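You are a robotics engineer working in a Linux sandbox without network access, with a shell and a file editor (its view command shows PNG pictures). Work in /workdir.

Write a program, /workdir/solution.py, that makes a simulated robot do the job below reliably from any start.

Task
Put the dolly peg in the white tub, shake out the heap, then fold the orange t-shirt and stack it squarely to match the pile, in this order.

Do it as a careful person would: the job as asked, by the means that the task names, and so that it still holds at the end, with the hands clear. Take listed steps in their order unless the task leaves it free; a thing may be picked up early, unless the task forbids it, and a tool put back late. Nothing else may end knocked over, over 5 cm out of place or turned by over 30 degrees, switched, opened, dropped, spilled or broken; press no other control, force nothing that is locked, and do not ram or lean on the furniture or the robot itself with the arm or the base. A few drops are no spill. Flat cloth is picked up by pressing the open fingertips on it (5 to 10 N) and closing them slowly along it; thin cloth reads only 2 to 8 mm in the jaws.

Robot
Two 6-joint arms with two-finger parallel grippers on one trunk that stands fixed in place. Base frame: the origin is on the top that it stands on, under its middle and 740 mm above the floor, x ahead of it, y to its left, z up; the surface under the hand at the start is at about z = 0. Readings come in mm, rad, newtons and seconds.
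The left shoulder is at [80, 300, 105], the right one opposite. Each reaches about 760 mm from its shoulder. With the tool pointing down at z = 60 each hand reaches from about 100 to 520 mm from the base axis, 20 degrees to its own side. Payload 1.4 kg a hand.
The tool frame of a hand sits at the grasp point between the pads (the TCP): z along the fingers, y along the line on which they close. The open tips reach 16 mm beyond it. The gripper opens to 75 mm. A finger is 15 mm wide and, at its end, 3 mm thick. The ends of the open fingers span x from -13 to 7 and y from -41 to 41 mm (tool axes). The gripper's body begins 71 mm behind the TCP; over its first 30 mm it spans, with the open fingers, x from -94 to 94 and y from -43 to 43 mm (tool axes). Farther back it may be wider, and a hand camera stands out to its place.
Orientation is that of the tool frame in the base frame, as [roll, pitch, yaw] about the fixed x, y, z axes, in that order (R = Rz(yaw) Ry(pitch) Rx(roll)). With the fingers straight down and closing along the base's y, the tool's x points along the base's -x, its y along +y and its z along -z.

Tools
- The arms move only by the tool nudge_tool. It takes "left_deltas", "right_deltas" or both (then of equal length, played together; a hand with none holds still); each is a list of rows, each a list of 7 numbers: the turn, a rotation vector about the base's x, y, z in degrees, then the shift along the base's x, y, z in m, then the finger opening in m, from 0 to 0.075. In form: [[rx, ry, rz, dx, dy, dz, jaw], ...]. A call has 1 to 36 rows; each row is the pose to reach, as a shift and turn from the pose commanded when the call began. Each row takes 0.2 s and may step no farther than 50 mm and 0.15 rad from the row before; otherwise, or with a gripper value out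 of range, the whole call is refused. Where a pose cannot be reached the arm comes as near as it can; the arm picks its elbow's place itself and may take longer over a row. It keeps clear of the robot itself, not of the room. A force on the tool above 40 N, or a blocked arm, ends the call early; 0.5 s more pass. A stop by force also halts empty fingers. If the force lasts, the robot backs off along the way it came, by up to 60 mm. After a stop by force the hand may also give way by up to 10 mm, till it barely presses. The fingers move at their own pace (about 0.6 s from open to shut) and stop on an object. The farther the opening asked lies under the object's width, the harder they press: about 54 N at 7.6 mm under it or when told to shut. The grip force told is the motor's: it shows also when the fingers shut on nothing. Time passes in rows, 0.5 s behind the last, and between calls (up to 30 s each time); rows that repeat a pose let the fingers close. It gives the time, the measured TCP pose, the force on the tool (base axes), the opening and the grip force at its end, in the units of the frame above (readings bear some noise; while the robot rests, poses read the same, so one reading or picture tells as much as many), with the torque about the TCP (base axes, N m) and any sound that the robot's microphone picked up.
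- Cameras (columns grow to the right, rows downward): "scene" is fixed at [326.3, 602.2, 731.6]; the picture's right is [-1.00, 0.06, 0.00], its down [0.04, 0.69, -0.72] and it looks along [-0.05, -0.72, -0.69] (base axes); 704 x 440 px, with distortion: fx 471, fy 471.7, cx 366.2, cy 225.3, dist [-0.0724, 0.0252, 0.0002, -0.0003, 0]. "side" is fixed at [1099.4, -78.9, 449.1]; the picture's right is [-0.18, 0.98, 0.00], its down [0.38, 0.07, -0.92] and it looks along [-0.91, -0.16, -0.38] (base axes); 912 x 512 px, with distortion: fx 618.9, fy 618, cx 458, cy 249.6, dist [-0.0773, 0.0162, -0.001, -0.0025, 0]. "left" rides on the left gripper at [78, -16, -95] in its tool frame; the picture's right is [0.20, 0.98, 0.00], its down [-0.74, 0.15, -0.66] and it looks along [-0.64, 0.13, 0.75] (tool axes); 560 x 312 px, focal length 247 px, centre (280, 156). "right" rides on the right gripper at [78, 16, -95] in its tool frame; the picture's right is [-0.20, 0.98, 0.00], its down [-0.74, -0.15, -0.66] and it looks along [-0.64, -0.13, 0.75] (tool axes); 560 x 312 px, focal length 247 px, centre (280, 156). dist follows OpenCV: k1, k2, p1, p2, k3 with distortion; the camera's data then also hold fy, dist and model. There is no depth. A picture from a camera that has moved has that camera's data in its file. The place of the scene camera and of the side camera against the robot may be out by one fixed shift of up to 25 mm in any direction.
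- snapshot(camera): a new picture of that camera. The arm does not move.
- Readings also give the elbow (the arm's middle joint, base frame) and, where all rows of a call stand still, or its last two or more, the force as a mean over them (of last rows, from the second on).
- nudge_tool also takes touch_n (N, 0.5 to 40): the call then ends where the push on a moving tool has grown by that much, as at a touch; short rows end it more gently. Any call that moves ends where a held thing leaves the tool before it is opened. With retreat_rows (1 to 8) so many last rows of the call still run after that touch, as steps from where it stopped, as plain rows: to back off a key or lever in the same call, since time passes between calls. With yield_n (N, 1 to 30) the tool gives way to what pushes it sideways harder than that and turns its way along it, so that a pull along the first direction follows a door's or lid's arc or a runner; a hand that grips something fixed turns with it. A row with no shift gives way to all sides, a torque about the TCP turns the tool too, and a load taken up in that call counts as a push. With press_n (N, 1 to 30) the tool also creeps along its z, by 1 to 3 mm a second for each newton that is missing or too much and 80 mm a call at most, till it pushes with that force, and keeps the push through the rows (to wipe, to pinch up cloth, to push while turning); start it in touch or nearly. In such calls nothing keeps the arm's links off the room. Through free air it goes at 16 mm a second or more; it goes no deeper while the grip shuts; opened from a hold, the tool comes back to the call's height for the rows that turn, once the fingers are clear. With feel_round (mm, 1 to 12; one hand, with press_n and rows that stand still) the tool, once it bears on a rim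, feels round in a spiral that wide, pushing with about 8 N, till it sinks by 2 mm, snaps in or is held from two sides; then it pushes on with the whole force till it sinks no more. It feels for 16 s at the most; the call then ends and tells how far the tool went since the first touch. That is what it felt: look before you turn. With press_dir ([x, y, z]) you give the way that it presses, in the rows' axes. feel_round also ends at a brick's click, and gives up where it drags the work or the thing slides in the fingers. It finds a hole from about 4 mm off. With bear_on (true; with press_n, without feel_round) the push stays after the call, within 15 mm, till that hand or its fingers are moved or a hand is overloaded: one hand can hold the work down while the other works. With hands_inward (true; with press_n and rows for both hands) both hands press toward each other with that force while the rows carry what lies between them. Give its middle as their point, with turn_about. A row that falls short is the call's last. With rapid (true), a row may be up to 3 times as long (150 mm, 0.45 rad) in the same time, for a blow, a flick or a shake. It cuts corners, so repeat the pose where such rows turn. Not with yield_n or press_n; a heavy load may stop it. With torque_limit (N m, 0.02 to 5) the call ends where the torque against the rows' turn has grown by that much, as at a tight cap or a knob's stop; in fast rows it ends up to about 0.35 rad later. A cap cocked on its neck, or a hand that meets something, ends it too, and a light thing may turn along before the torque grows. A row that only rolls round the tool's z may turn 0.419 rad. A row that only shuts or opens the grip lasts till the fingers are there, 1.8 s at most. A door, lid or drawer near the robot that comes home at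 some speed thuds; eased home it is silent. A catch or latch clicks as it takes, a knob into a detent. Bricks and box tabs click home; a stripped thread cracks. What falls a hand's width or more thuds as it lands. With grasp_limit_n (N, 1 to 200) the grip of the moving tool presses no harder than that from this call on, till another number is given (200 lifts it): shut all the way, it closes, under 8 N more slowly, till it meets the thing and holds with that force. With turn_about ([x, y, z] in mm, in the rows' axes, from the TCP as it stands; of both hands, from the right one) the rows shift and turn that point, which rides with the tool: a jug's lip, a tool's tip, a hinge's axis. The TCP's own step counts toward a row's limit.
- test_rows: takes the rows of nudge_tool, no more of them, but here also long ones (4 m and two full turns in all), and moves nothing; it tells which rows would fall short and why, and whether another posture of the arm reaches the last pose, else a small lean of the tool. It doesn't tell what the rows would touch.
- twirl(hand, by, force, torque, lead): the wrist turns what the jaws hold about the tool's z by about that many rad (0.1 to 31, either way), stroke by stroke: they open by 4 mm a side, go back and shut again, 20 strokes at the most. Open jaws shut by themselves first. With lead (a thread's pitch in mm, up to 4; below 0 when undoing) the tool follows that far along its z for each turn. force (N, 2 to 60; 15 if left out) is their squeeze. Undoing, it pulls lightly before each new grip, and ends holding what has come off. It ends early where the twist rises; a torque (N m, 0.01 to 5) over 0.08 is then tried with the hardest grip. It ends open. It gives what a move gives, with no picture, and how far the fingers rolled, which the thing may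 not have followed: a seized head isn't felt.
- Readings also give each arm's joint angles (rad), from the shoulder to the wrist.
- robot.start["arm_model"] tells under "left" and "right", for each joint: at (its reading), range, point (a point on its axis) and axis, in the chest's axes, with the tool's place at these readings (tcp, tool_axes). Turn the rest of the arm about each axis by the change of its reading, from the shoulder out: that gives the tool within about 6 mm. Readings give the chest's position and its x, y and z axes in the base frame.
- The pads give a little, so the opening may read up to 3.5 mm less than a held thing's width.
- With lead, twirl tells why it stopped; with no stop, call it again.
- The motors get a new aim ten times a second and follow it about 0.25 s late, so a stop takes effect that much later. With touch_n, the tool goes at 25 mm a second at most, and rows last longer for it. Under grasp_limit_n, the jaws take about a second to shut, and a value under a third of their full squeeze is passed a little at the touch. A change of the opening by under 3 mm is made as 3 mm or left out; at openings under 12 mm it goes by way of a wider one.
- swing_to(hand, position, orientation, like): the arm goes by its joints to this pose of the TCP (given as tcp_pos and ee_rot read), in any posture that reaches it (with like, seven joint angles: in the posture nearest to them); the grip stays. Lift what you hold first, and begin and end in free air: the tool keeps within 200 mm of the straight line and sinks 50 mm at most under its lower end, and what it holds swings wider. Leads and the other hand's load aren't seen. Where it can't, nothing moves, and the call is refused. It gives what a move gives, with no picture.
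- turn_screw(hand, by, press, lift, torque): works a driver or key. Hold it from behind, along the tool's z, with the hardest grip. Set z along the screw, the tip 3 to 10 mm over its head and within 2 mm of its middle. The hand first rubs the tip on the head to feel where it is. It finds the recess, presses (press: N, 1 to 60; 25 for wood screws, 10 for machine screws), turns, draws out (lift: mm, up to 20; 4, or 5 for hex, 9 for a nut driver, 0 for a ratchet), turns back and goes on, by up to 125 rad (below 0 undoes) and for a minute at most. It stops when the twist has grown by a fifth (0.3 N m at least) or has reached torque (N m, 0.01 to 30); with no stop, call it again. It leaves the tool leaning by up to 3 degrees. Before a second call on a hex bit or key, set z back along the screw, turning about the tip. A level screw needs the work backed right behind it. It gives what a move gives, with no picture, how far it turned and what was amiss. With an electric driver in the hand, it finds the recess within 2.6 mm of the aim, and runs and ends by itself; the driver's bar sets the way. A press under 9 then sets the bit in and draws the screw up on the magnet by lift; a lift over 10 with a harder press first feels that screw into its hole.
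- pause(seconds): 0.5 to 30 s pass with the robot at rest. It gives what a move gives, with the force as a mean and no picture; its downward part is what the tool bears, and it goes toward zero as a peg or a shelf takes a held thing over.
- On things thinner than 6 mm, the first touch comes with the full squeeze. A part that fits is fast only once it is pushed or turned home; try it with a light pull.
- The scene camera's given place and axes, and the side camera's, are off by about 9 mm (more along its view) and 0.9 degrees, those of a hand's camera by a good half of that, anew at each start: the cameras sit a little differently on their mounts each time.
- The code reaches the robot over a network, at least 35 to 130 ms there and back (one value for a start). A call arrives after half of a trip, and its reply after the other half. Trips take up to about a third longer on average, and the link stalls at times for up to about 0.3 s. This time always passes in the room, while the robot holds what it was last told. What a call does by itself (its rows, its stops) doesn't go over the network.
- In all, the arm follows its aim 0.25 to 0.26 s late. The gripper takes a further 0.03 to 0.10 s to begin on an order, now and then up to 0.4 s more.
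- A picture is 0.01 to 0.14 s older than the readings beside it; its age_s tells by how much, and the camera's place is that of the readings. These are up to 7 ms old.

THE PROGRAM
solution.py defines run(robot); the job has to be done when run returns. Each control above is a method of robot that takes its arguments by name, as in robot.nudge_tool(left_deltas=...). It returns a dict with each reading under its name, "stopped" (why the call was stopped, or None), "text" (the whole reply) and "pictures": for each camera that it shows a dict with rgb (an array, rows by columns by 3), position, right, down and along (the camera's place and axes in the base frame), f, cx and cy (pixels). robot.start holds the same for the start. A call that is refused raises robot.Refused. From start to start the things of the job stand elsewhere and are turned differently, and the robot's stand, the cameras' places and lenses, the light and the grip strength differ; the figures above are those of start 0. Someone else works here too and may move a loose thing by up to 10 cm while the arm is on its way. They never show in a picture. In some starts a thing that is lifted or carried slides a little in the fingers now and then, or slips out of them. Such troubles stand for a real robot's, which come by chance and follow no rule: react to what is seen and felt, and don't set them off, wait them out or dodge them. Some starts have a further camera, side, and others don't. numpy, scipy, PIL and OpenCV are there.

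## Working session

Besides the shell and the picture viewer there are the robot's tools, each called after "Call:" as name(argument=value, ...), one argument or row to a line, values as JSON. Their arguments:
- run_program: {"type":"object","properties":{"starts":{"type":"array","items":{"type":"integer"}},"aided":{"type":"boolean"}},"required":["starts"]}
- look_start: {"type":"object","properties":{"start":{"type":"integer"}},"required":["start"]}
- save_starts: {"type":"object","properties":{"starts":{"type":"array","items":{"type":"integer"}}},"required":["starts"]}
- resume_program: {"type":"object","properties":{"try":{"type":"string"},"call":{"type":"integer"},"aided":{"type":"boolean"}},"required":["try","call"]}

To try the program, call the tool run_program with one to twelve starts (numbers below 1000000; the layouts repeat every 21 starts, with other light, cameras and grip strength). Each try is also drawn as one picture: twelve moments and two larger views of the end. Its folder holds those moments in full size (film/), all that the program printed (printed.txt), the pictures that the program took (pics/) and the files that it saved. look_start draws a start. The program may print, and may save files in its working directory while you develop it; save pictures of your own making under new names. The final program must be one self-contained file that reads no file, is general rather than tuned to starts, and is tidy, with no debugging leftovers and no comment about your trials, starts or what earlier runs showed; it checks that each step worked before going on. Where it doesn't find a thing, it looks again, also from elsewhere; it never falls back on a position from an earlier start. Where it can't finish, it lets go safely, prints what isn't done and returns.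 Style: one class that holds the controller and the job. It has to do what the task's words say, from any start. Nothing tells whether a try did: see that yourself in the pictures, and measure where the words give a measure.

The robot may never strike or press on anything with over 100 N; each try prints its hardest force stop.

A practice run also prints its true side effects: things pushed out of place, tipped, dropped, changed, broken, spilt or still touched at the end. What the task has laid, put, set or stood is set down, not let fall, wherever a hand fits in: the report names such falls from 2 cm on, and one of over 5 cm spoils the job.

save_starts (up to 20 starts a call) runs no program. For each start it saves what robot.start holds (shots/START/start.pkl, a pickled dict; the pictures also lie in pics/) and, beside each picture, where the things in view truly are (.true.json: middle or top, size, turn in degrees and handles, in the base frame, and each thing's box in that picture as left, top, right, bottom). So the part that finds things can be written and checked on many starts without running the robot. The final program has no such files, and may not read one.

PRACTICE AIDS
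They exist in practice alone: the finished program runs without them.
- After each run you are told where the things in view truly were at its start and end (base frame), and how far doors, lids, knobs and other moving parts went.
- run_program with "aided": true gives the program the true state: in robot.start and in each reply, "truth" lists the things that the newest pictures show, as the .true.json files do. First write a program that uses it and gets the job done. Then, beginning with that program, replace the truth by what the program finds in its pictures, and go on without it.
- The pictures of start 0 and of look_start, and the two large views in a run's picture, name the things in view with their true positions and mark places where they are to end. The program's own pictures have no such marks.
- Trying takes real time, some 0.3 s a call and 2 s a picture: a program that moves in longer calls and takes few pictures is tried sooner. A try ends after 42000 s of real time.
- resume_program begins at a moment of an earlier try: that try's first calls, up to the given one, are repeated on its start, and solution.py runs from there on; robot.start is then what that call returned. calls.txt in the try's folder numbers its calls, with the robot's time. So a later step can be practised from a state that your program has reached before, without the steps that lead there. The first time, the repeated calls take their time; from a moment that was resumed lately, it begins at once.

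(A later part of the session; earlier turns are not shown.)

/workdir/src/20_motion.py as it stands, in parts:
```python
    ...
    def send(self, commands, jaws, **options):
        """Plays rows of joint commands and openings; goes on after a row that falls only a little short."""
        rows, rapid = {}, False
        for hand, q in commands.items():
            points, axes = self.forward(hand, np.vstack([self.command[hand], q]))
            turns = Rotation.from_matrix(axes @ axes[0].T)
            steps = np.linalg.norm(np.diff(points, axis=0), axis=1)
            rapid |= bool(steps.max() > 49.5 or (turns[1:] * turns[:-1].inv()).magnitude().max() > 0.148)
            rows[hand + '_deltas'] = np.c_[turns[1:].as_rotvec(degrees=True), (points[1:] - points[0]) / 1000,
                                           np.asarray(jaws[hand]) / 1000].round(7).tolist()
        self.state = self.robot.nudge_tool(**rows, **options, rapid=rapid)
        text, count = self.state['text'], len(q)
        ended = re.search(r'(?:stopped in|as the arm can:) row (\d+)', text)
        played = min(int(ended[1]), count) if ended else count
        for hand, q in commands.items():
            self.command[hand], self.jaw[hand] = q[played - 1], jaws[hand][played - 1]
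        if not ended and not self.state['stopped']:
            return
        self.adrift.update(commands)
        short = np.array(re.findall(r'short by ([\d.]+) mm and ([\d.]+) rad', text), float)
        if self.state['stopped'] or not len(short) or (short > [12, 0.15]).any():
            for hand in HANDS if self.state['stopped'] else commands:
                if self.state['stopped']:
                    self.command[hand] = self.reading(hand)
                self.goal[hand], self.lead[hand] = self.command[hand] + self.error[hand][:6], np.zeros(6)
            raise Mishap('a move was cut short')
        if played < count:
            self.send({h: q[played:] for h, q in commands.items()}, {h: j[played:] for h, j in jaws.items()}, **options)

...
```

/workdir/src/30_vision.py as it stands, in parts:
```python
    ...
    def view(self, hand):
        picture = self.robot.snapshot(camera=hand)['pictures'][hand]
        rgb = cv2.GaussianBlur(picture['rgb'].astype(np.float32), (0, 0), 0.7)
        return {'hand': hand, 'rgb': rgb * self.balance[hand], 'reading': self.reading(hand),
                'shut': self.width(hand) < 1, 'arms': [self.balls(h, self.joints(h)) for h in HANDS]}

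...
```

```bash
cd /workdir && S=0.5 timeout 560 python3 dev/seq2.py 066_start135:100:245 066_start138:70:250 066_start141:100:245; for x in "135 172 186" "138 120 133" "138 202 215" "139 220 233" "141 146 159"; do set -- $x; echo "$1: $(sed -n "$2,$3p" runs/066_start$1/calls.txt | sed 's/nudge_tool/n/;s/snapshot/S/;s/ s / /' | tr '\n' ';')"; done; cat src/60_unfold.py src/50_cloth.py | grep -n -E "Mishap|def " 
```

```text
066_start135 136 area 98 (494,323,96)   (456,202) (498,-76)
066_start135 163 area 127 (428,422,93)   (188,175) (201,-108)
066_start135 192 area 87 (397,302,174)   (468,-87) (188,-62)
066_start135 217 area 125 (428,414,86) flat  (355,181) (370,-77)
066_start135 239 area 65 (384,224,0)  halved (590,-363) (471,-283)
066_start138 88 area 29 (209,203,82)   (324,-152)
066_start138 139 area 106 (486,325,87)   (502,149) (481,-128)
066_start138 166 area 139 (441,439,177)   (186,217) (162,-55)
066_start138 193 area 83 (398,295,177)   (490,-75) (189,-49)
066_start138 222 area 130 (444,399,91) flat  (344,200) (364,-77)
066_start138 244 area 70 (417,227,2)  halved (595,-345) (470,-270)
066_start141 137 area 106 (492,328,95)   (459,195) (503,-84)
066_start141 166 area 133 (439,425,95)   (180,186) (209,-108)
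066_start141 192 area 86 (369,299,175)   (484,-90) (205,-77)
066_start141 218 area 119 (402,379,3) flat  (347,188) (378,-72)
066_start141 240 area 71 (386,224,0)  halved (590,-336) (464,-262)
135: 172 247.1 n;173 248.1 n;174 249.1 n;175 250.3 n;176 252.7 n;177 259.0 n;178 260.8 n;179 261.6 n;180 263.0 n;181 264.2 n;182 265.0 swing_to;183 265.9 swing_to;184 269.4 n;185 269.5 S;186 269.6 S;
138: 120 150.3 n;121 153.3 n;122 155.6 n;123 158.6 n;124 160.6 n;125 162.8 n;126 168.3 n;127 169.7 n;128 171.1 n;129 172.3 n;130 173.1 swing_to;131 175.9 n;132 176.0 S;133 176.1 S;
138: 202 288.9 n;203 289.8 n;204 290.6 n;205 291.6 n;206 294.1 n;207 300.9 n;208 302.6 n;209 303.4 n;210 304.6 n;211 305.8 n;212 306.6 swing_to;213 307.6 swing_to;214 310.4 n;215 310.5 S;
139: 220 291.4 n;221 292.1 n;222 292.9 n;223 293.8 n;224 294.8 n;225 297.3 n;226 303.9 n;227 305.2 n;228 306.4 n;229 307.5 n;230 308.4 swing_to;231 309.1 swing_to;232 311.9 n;233 312.0 S;
141: 146 194.4 n;147 195.2 n;148 196.1 n;149 197.5 n;150 199.9 n;151 206.5 n;152 208.5 n;153 209.4 n;154 210.6 n;155 211.7 n;156 212.5 swing_to;157 213.3 swing_to;158 216.1 n;159 216.2 S;
4:    def tip_spot(self, hand, tip, centre):
8:    def take_tips(self, left, right):
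11:    def take_heap(self, outline, anew):
35:    def hang(self, height, span, widest):
51:    def unwind(self, upper, span):
60:    def shake_out(self):
73:    def find_hem(outline):
96:    def corners(outline, out):
101:    def face_up(self, views, outline):
106:    def take_hem(self, corners):
115:    def spread(self, sideways):
132:    def put_down(self):
144:        except Mishap:
147:    def lay_across(self, hand, spot, height=0.0):
154:    def flatten(self):
184:            except Mishap:
192:    def cloth(self, views):
196:            raise Mishap('the shirt does not show')
199:    def look_at_shirt(self):
205:            except Mishap:
209:    def spot(self, tip, out, offset, axes, play=80.0):
214:    def closing(self, hand, point, line):
220:    def fingertips(self, hand):
224:    def grasps(self, spots, height):
228:            raise Mishap('the arms would meet')
231:    def rim(self, view, height):
236:    def refind(self, hand, spot, height):
249:            raise Mishap('the cloth is not where it was seen')
251:    def pinch(self, spots, opening, height=0.0):
253:        def raised(by):
256:        def pressed(postures):
274:            except Mishap:
277:        raise Mishap('the cloth keeps leaving the fingers')
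279:    def carry(self, ways, step=45.0, hold=0):
283:        except Mishap:
291:            raise Mishap('the cloth is not in the fingers')
293:    def holds(self, hand):
296:    def course(self, waypoints, axes=None):
309:    def release(self, opening=45.0, away=None):
316:    def pair(self, x, z, span, y=MIDDLE, turn=0.0):
320:    def axes(self):
323:    def facing(self, lean, turn=0.0):
327:    def stretch(self, widest):
336:    def shake(self):
```

View /workdir/view/a.png

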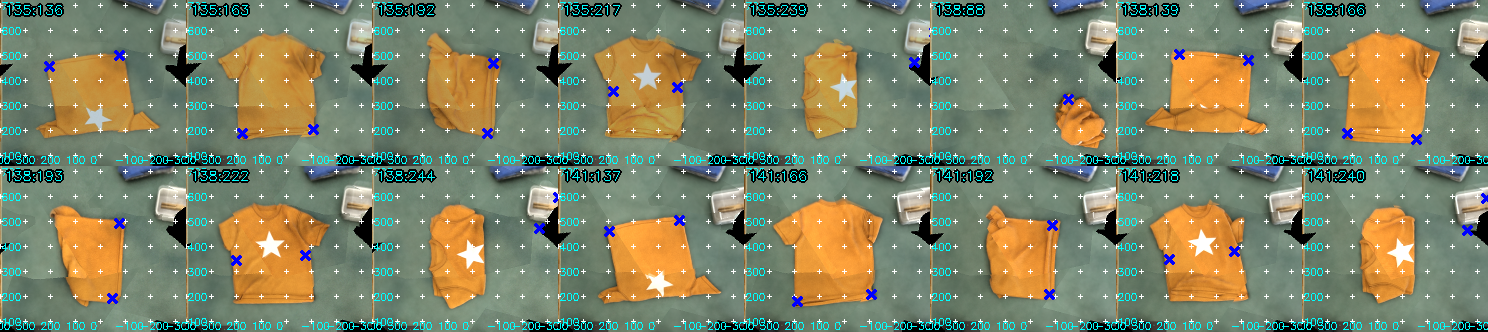

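```bash
cd /workdir && sed -n '58,188p' src/60_unfold.py; sed -n '88,151p' src/50_cloth.py
```

```text
        self.carry({h: [low, low, high, high] * 2 for h, (high, low) in ways.items()}, step=140)

    def shake_out(self):
        """Shakes the held cloth and lays it down, drawing it toward the robot; gives how wide it has opened."""
        span = self.hang(425, np.linalg.norm(self.place('left') - self.place('right')), 560.0)
        for hand in HANDS:
            self.unwind(hand, span)
        self.carry(self.course([self.pair(330, 425, span - 10)], self.facing(0.3)), step=70)
        self.shake()
        way = ((530, 320), (510, 250), (390, 120), (265, 20), (215, 5))
        self.carry(self.course([self.pair(x, z, span, 15) for x, z in way], self.facing(0.3)))
        self.release()
        return span

    @staticmethod
    def find_hem(outline):
        """The corners of the hem where it lies flat (left, right, as seen from the neck), or None."""
        if cv2.contourArea(outline) < 80000:
            return None
        points = outline.astype(float)
        corners = [int(np.linalg.norm(points - c, axis=1).argmin()) for c in cv2.approxPolyDP(outline, 5, True)[:, 0]]
        best, least = None, 1.0
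        for first in corners:
            ring = np.roll(points, -first, 0) - points[first]
            for last in (np.array(corners) - first) % len(points):
                width = np.linalg.norm(ring[last])
                if not (270 < width < 345 and 45 < last < len(ring) - 90):
                    continue
                along = ring[last] / width
                inward = np.array([along[1], -along[0]])
                sides = np.array([ring[-45], ring[last + 45] - ring[last]])
                sides /= np.linalg.norm(sides, axis=1)[:, None]
                fault = (abs(ring[:last] @ inward).max() / 28) ** 2 + ((1 - sides @ inward) / 0.3).sum()
                if fault < least:
                    best, least = (points[first], points[first] + ring[last]), fault
        return best

    @staticmethod
    def corners(outline, out):
        """The corners (left, right, looking outward) of the end of an outline to which out leads."""
        left = out[::-1] * [-1, 1]
        return [outline[(outline @ (out + side * left)).argmax()].astype(float) for side in (1, -1)]

    def face_up(self, views, outline):
        """Whether the star on the shirt's front shows."""
        stars = [self.inside(outline, 30) & (self.chart([view], ['pale'], 5.0) > 0.5) for view in views]
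        return max(star.sum() for star in stars) * CELL ** 2 > 700

    def take_hem(self, corners):
        """Takes the hem's corners (left, right, looking outward), with the hands facing each other."""
        left = (corners[0] - corners[1]) / np.linalg.norm(corners[0] - corners[1])
        out, sides = left[::-1] * [1, -1], [(corners[0], left), (corners[1], -left)]
        sides = sides if left @ [0.6, 1] > 0 else sides[::-1]
        axes = self.facing(0.25, self.heading(sides[0][1]) - PI / 2)
        self.pinch({hand: self.spot(tip, side + out, -14 * out - 13 * side, axes[hand])
                    for hand, (tip, side) in zip(HANDS, sides)}, 30.0)

    def spread(self, sideways):
        """Shakes the shirt by its hem and lays it down, drawing it toward the robot or to the right; gives that way.

        Taken up again from the side, the shirt has changed hands and so comes to lie on its other face.
        """
        span = self.hang(455, 250.0, 360.0)
        if sideways:
            way = ((360, 50, 445, 0.5), (375, 60, 430, 1.0), (380, 85, 390, 1.45), (375, 115, 290, 1.5),
                   (360, 100, 200, 1.5), (350, 20, 105, 1.5), (345, -40, 30, 1.5), (345, -65, 8, 1.5))
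        else:
            way = ((515, 85, 455, 0), (622, 85, 425, 0), (608, 85, 370, 0), (480, 75, 245, 0), (340, 60, 115, 0),
                   (230, 48, 30, 0), (182, MIDDLE, 8, 0))
        self.carry(self.course([self.pair(x, z, span, y, turn) for x, y, z, turn in way],
                               [self.facing(0.3, turn) for *_, turn in way]))
        self.release()
        return self.unit(PI + way[-1][3])

    def put_down(self):
        """After a mishap: lays down what the hands still hold, from one hand across the table, and lets go."""
        held = [h for h in HANDS if self.holds(h)]
        try:
            if len(held) == 1 and self.place(held[0])[2] > 130:
                self.move({HANDS[held[0] == 'left']: PARK}, step=90)
                way = ((0, 400), (0, 260), (150, 90), (230, 8))
                self.move(self.course([{held[0]: np.array([370, y, z])} for y, z in way], self.facing(0.3)), step=45)
            elif held:
                spots = {h: self.tips(h)[:2] for h in held}
                self.move(self.course([{h: np.append(spot, self.level(spot) + 12) for h, spot in spots.items()}]), step=35)
            self.release()
        except Mishap:
            self.set_jaws(dict.fromkeys(HANDS, 45.0))

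    def lay_across(self, hand, spot, height=0.0):
        """Lifts the shirt at a spot with one hand and lays it across the table."""
        self.travel({HANDS[hand == 'left']: PARK})
        self.pinch({hand: {'tip': spot, 'offset': 0, 'axes': self.facing(0.1)[hand]}}, 28.0, height)
        self.carry(self.course([{hand: np.append(spot, z)} for z in (200, 430)]))
        self.put_down()

    def flatten(self):
        """Shakes the shirt out and spreads it until it lies flat on its back with the neck far; gives its frame.

        After each miss it grasps deeper, and at last it lays the shirt elsewhere.
        """
        shakes, spreads, misses, anew = 0, 0, 0, False
        while self.state['time_s'] < PATIENCE:
            try:
                views, outline = self.look_at_shirt()
                neck_far = self.drawn is not None and self.drawn[0] < -0.7
                face_down = neck_far and not self.face_up(views, outline)
                shirt = neck_far and self.measure(views, outline)
                if shirt:
                    return shirt
                hem = self.find_hem(outline) if self.drawn is None else self.corners(outline, self.drawn)
                if spreads < 5 and misses < 2 and hem and 240 < np.linalg.norm(hem[0] - hem[1]) < 350:
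                    spreads, self.depth = spreads + 1, 3.0 * (spreads % 3)
                    self.take_hem(hem)
                    self.drawn = None
                    self.drawn = self.spread(face_down)
                elif misses == 4:
                    spots = self.cells(self.inside(outline, 16))
                    spot = spots[np.linalg.norm(spots - [350, 0], axis=1).argmin()]
                    self.lay_across(HANDS[int(spot[1] < 0)], spot)
                else:
                    self.drawn, spreads, self.depth = None, 0, 18.0 * max(misses - 1, 0)
                    self.take_heap(outline, anew)
                    span, shakes = self.shake_out(), shakes + 1
                    anew = not anew and (span > 450 or shakes % 3 == 0)
                misses = 0
            except Mishap:
                misses = (misses + 1) % 5
                anew ^= misses == 0
                self.put_down()
        raise RuntimeError('the shirt did not come to lie flat')
                    raise
        raise Mishap('the cloth keeps leaving the fingers')

    def carry(self, ways, step=45.0, hold=0):
        """Moves hands that hold cloth; high over the table, a move that is cut short is taken up again once."""
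        try:
            self.move(ways, step=step, hold=hold)
        except Mishap:
            slipped = 'left the tool' in str(self.state['stopped'])
            if slipped or not all(self.holds(h) and self.place(h)[2] > 120 for h in ways):
                raise
            ways = {h: np.reshape(way, (-1, 6)) for h, way in ways.items()}
            nearest = sum(np.linalg.norm(way - self.joints(h), axis=1) for h, way in ways.items()).argmin()
            self.move({h: way[nearest:] for h, way in ways.items()}, step=30, hold=hold)
        if not all(self.holds(h) for h in ways):
            raise Mishap('the cloth is not in the fingers')

    def holds(self, hand):
        return self.jaw[hand] == 0 and self.width(hand) > 0.9

    def course(self, waypoints, axes=None):
        """Postures that take the fingertips through waypoints (each a point for every hand).

        The tools keep near to the axes, which are given once or for each waypoint, else near to their present ones.
        """
        near, ways = self.goal, {h: [] for h in waypoints[0]}
        axes = axes or self.axes()
        for points, wanted in zip(waypoints, axes if isinstance(axes, list) else [axes] * len(waypoints)):
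            near = self.postures(points, wanted, near=near, ahead=TIP)
            for hand in ways:
                ways[hand].append(near[hand])
        return ways

    def release(self, opening=45.0, away=None):
        """Lets go of cloth that the hands have brought down, and leaves it upward or by a level shift for each."""
        away = away or dict.fromkeys(HANDS, np.zeros(2))
        self.move({h: self.goal[h] for h in away}, dict.fromkeys(away, opening), hold=1)
        low, high = (self.shifted({h: np.append(part * away[h], z) for h in away}) for part, z in ((0.7, 10), (1, 65)))
        self.move({h: [low[h], high[h]] for h in away})

    def pair(self, x, z, span, y=MIDDLE, turn=0.0):
        """Points for the two hands, a span apart round a middle, side by side unless they are turned."""
        return {h: np.append([x, y] + SIDE[h] * span / 2 * self.unit(PI / 2 + turn), z) for h in HANDS}

    def axes(self):
        return {h: self.aim(h)[1] for h in HANDS}

    def facing(self, lean, turn=0.0):
        """Tools side by side that lean toward each other, with the cameras outside."""
        return {h: self.tool(turn + SIDE[h] * PI / 2, lean) for h in HANDS}

    def stretch(self, widest):
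        """Draws the hands apart until the cloth between them is taut, or to the widest span; gives their distance."""
        for _ in range(16):
            span = self.place('left')[1] - self.place('right')[1]
            if span > widest or self.aim('left')[0][1] - self.aim('right')[0][1] > span + 15:
                break
            self.carry(self.shifted({h: np.array([0, 13.0 * SIDE[h], 0]) for h in HANDS}))
        return span

    def shake(self):
        high = {h: self.goal[h] for h in HANDS}
        low = self.shifted(dict.fromkeys(HANDS, np.array([-30.0, 0, -70])))
        self.carry({h: [low[h], low[h], high[h], high[h]] * 2 for h in HANDS}, step=140)
```

```bash
cd /workdir && grep -n -E '^\s*#|"""' solution.py | cut -c1-150 | sed -n '1,175p'; grep -n "^class \|^def \|^import\|^from" solution.py; cmp solution.py backup/solution_066.py && echo "unchanged since the batch"
```

```text
1:"""Peg into the tub, then shake out, fold and stack the t-shirt. Units are mm and rad."""
15:# Arm geometry.
26:# Balls (x, y, z, radius) that fill the gripper, the wrist, the forearm and the upper arm, each in its own axes.
34:# The same with the room that the hand and the wrist need from their own upper arm.
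38:# Hand cameras.
43:# Postures from which a hand's camera overlooks the table; both arms share those for calibration.
53:# The table top: roughly its right, left and near edges, and the grid of its map.
56:# The line (y) along which the shirt is laid out, and the places toward which either hand draws a heap apart.
59:# The time (s) after which the shirt is not taken up for flattening any more.
61:# The folded shirt: how far below the middle of its star it is halved, and the width of its top panel.
63:# The force (N) with which the fingertips are pressed on cloth, beyond the joints' friction.
65:# The pile: its height, what the shirt adds, how its weight spreads, how far off it can be pressed, and with what force (N).
67:# How far the pile is drawn in one stroke.
69:# A push on the pile: its length, how far before the pile it begins, its tightest curve, and how the pile resists turning.
71:# How high over the table the pushing fingertips keep; the load bends those of the right hand down.
73:# The most blue (mm^2) that shows beside a shirt that covers the pile.
75:# The tub's height, that of the fingertips at its rim, and where it and the pile stand while the shirt is stacked.
82:    """A step went wrong in a way that a new look and a new try may mend."""
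86:    """The controller of the two arms and the job that they do."""
101:    # ---- Kinematics ----
105:        """Tool position and axes for joint angles (any number of sets)."""
116:        """Joint angles for tool poses, and how far each stays from the limits."""
142:        """Fingers down with the camera toward heading; pitch points them away from the camera."""
158:        """Centres of the balls that fill an arm."""
175:        """The least distance of sets of balls from the things that stand on the table."""
185:        """The height of what stands at a spot or close to it."""
189:        """The distance between the arms in postures; an arm that is not given stays at its goal."""
193:        """By how much postures come too near to the robot itself and to the things on the table."""
202:        """Joint angles that bring hands to points, clear of each other, with tools nearest to the wanted axes.
206:        """
239:    # ---- Motion ----
248:        """Where the tool is."""
252:        """Where the fingertips are."""
257:        """The pose that the tool was last sent to."""
264:        """Plays rows of joint commands and openings; goes on after a row that falls only a little short."""
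293:        """Leads the hands together through their postures, commanding ahead of the joints' friction."""
322:        """Takes out what friction has left of the way to the goal."""
332:        """Postures (the last goals, unless others are given) with the tools moved by shifts."""
345:        """Goes to postures and from there gently down by a depth."""
353:        """How far the joints' command must lie beyond a posture for the tool to push with a force."""
362:        """Lifts hands straight up to a height."""
368:        """Lifts both hands clear of the work."""
379:        """Ways to postures that keep the arms apart: direct, else one after the other, else with one parked meanwhile."""
389:        """Moves through free air, and takes the way up again where it is cut short."""
398:        """Sets the command anew after a move that was cut short, since rows count from the command."""
407:    # ---- Cameras ----
417:        """Place and axes (right, down, along) of a hand's camera in the tool frame."""
441:        """For each table edge that a view shows, two points (joint readings, edge number, column, row)."""
479:        """Keeps the outline of the shut fingers, which are dark in every view; gives their tip's pixel."""
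490:        """Finds the joints' offsets and the cameras' seats from the table's edges and the fingertips."""
499:        """Fits the errors to the views, leaving out one false edge after the other until all the rest agree."""
521:        """The errors of both arms and of the table's place that best explain the pixels of fingertips and edges."""
546:        """A layer of a view, drawn on the map's grid as if all lay at one height; NaN where it is unseen."""
553:        """The pixels of a view that show the robot itself."""
570:        """Masks of a view for the colours that stand out from the green mat."""
583:        """Map of the table: 1 where the views show one of these colours, 0 where not, NaN where unseen."""
599:        """Outlines (mm) of the patches of a map, the largest first."""
606:        """Where the marked cells of a map lie."""
611:        """The cells of the map that lie inside an outline by more than a margin."""
617:        """Centre, length, width and the heading of the long side of the least rectangle round an outline."""
627:        """A posture from which the camera looks steeply down on a spot and shows it at a pixel."""
642:        """Views of the working area from both hands."""
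650:    # ---- The peg and the tub ----
653:        """Of the slim wooden things, the one that lies nearest under the camera."""
669:        """Whether the peg lies in the tub with its whole length; in bright light only its ends may have their colour."""
675:        """Views of a spot from the right hand, with the fingers to either side of it."""
686:        """Looks for a thing where it was last seen, then over the table, and at last from right above it."""
701:        """The right hand's posture at a height over a long thing, to close across it."""
707:        """Closes the right hand on the peg; gives the tool's height at the grasp, or None."""
752:        """The right hand's posture with its fingertips at a height, astride the tub's left or far end."""
757:        """Lifts the tub by its rim and sets it down at the pose of a goal; grips higher where the peg gets into the jaws."""
789:    # ---- Handling cloth ----
792:        """The outline of the orange shirt."""
799:        """Views of the working area, from further places while the shirt does not show, and the shirt's outline."""
809:        """A grasp at an offset from a tip of the outline; out leads off the cloth, play lets the tip wander along its edge."""
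814:        """Upright tool axes that close along a line, with the camera on the side that suits the arm."""
831:        """The points of the shirt's outline that a view shows."""
836:        """Finds the tip of a spot anew from close by; the flatter the camera looks at it, the less that counts."""
851:        """Presses open fingertips on the cloth, closes them along it and lifts it a little."""
879:        """Moves hands that hold cloth; high over the table, a move that is cut short is taken up again once."""
896:        """Postures that take the fingertips through waypoints (each a point for every hand).
899:        """
909:        """Lets go of cloth that the hands have brought down, and leaves it upward or by a level shift for each."""
916:        """Points for the two hands, a span apart round a middle, side by side unless they are turned."""
923:        """Tools side by side that lean toward each other, with the cameras outside."""
927:        """Draws the hands apart until the cloth between them is taut, or to the widest span; gives their distance."""
940:    # ---- Shaking out and spreading ----
950:        """Takes the cloth by its two farthest tips or, anew, by one of them and the tip that stands out between.
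953:        """
974:        """Holds the cloth up, draws it taut from a span between the hands and shakes it; gives their distance."""
990:        """Shakes the cloth as it hangs from one hand, so that what is wound round its held edge falls open."""
999:        """Shakes the held cloth and lays it down, drawing it toward the robot; gives how wide it has opened."""
1012:        """The corners of the hem where it lies flat (left, right, as seen from the neck), or None."""
1035:        """The corners (left, right, looking outward) of the end of an outline to which out leads."""
1040:        """Whether the star on the shirt's front shows."""
1045:        """Takes the hem's corners (left, right, looking outward), with the hands facing each other."""
1054:        """Shakes the shirt by its hem and lays it down, drawing it toward the robot or to the right; gives that way.
1057:        """
1071:        """After a mishap: lays down what the hands still hold, from one hand across the table, and lets go."""
1086:        """Lifts the shirt at a spot with one hand and lays it across the table."""
1093:        """Shakes the shirt out and spreads it until it lies flat on its back with the neck far; gives its frame.
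1096:        """
1128:    # ---- Folding ----
1131:        """The frame of a shirt that lies flat, face up and with its neck far, or None.
1134:        """
1150:        """The middle of the straight side of an outline to which out leads, and the direction square to that side."""
1161:        """Where a line enters and leaves an outline; the end to which it leads comes first."""
1168:        """Takes a line across the shirt, so far inward of its ends (left, right); gives the distance of the hands."""
1175:        """Hangs the shirt from the line across its middle and lays it down on its lower half, collar to the left."""
1195:        """Takes the halved shirt by the ends of the line on which its near side is to be folded; gives the span."""
1206:        """Lets the halved shirt down on the pile, to and fro, so that both its sides come to lie under its middle."""
1222:    # ---- The pile ----
1225:        """The pile, bare or with the shirt on it; its collar heads near to a given way, else away from its star."""
1241:        """Finds the pile anew, allowing for how the shirt on it shifts its outline."""
1251:        """The way of a fingertip on the pile's top that draws it toward a goal, following like a trailer.
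1254:        """
1271:        """Draws the pile one stroke toward a goal, with the shut fingers pressed on its top; gives how far they went."""
1288:        """The way of a fingertip on the pile's near side that steers it toward a goal, and that side's inward heading."""
1309:        """Pushes the lowest shirt one stroke toward a goal, in short moves that each make up for what the last has missed.
1314:        """
1343:        """Makes one stroke on the pile, and looks where it has got to."""
1354:        """Draws the pile to where both hands reach over it."""
1363:        """Pushes the pile back to its place."""
1376:    # ---- The job ----
1379:        """Flattens the shirt and halves it, until that has worked; after a miss, it grasps a little deeper."""
1391:        """Whether the shirt lies square on the pile, edge over edge and with its star in the middle."""
1407:        """Lets the halved shirt down on the pile; tells whether it then lies squarely."""
1420:        """Lifts whatever part of the shirt lies on the pile, and lays the shirt out beside it."""
1435:        """Folds the shirt onto the pile, which is brought near past the tub; begins anew where it does not lie squarely."""
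1450:        """Brings the pile and then the tub back to their places."""
1460:        """Does the job; where a step cannot be finished, lets go, tidies up and tells what is not done."""
2:import re
4:import cv2
5:import numpy as np
6:from scipy.ndimage import map_coordinates
7:from scipy.optimize import least_squares
8:from scipy.spatial.transform import Rotation
81:class Mishap(RuntimeError):
85:class Job:
1489:def run(robot):
unchanged since the batch
```

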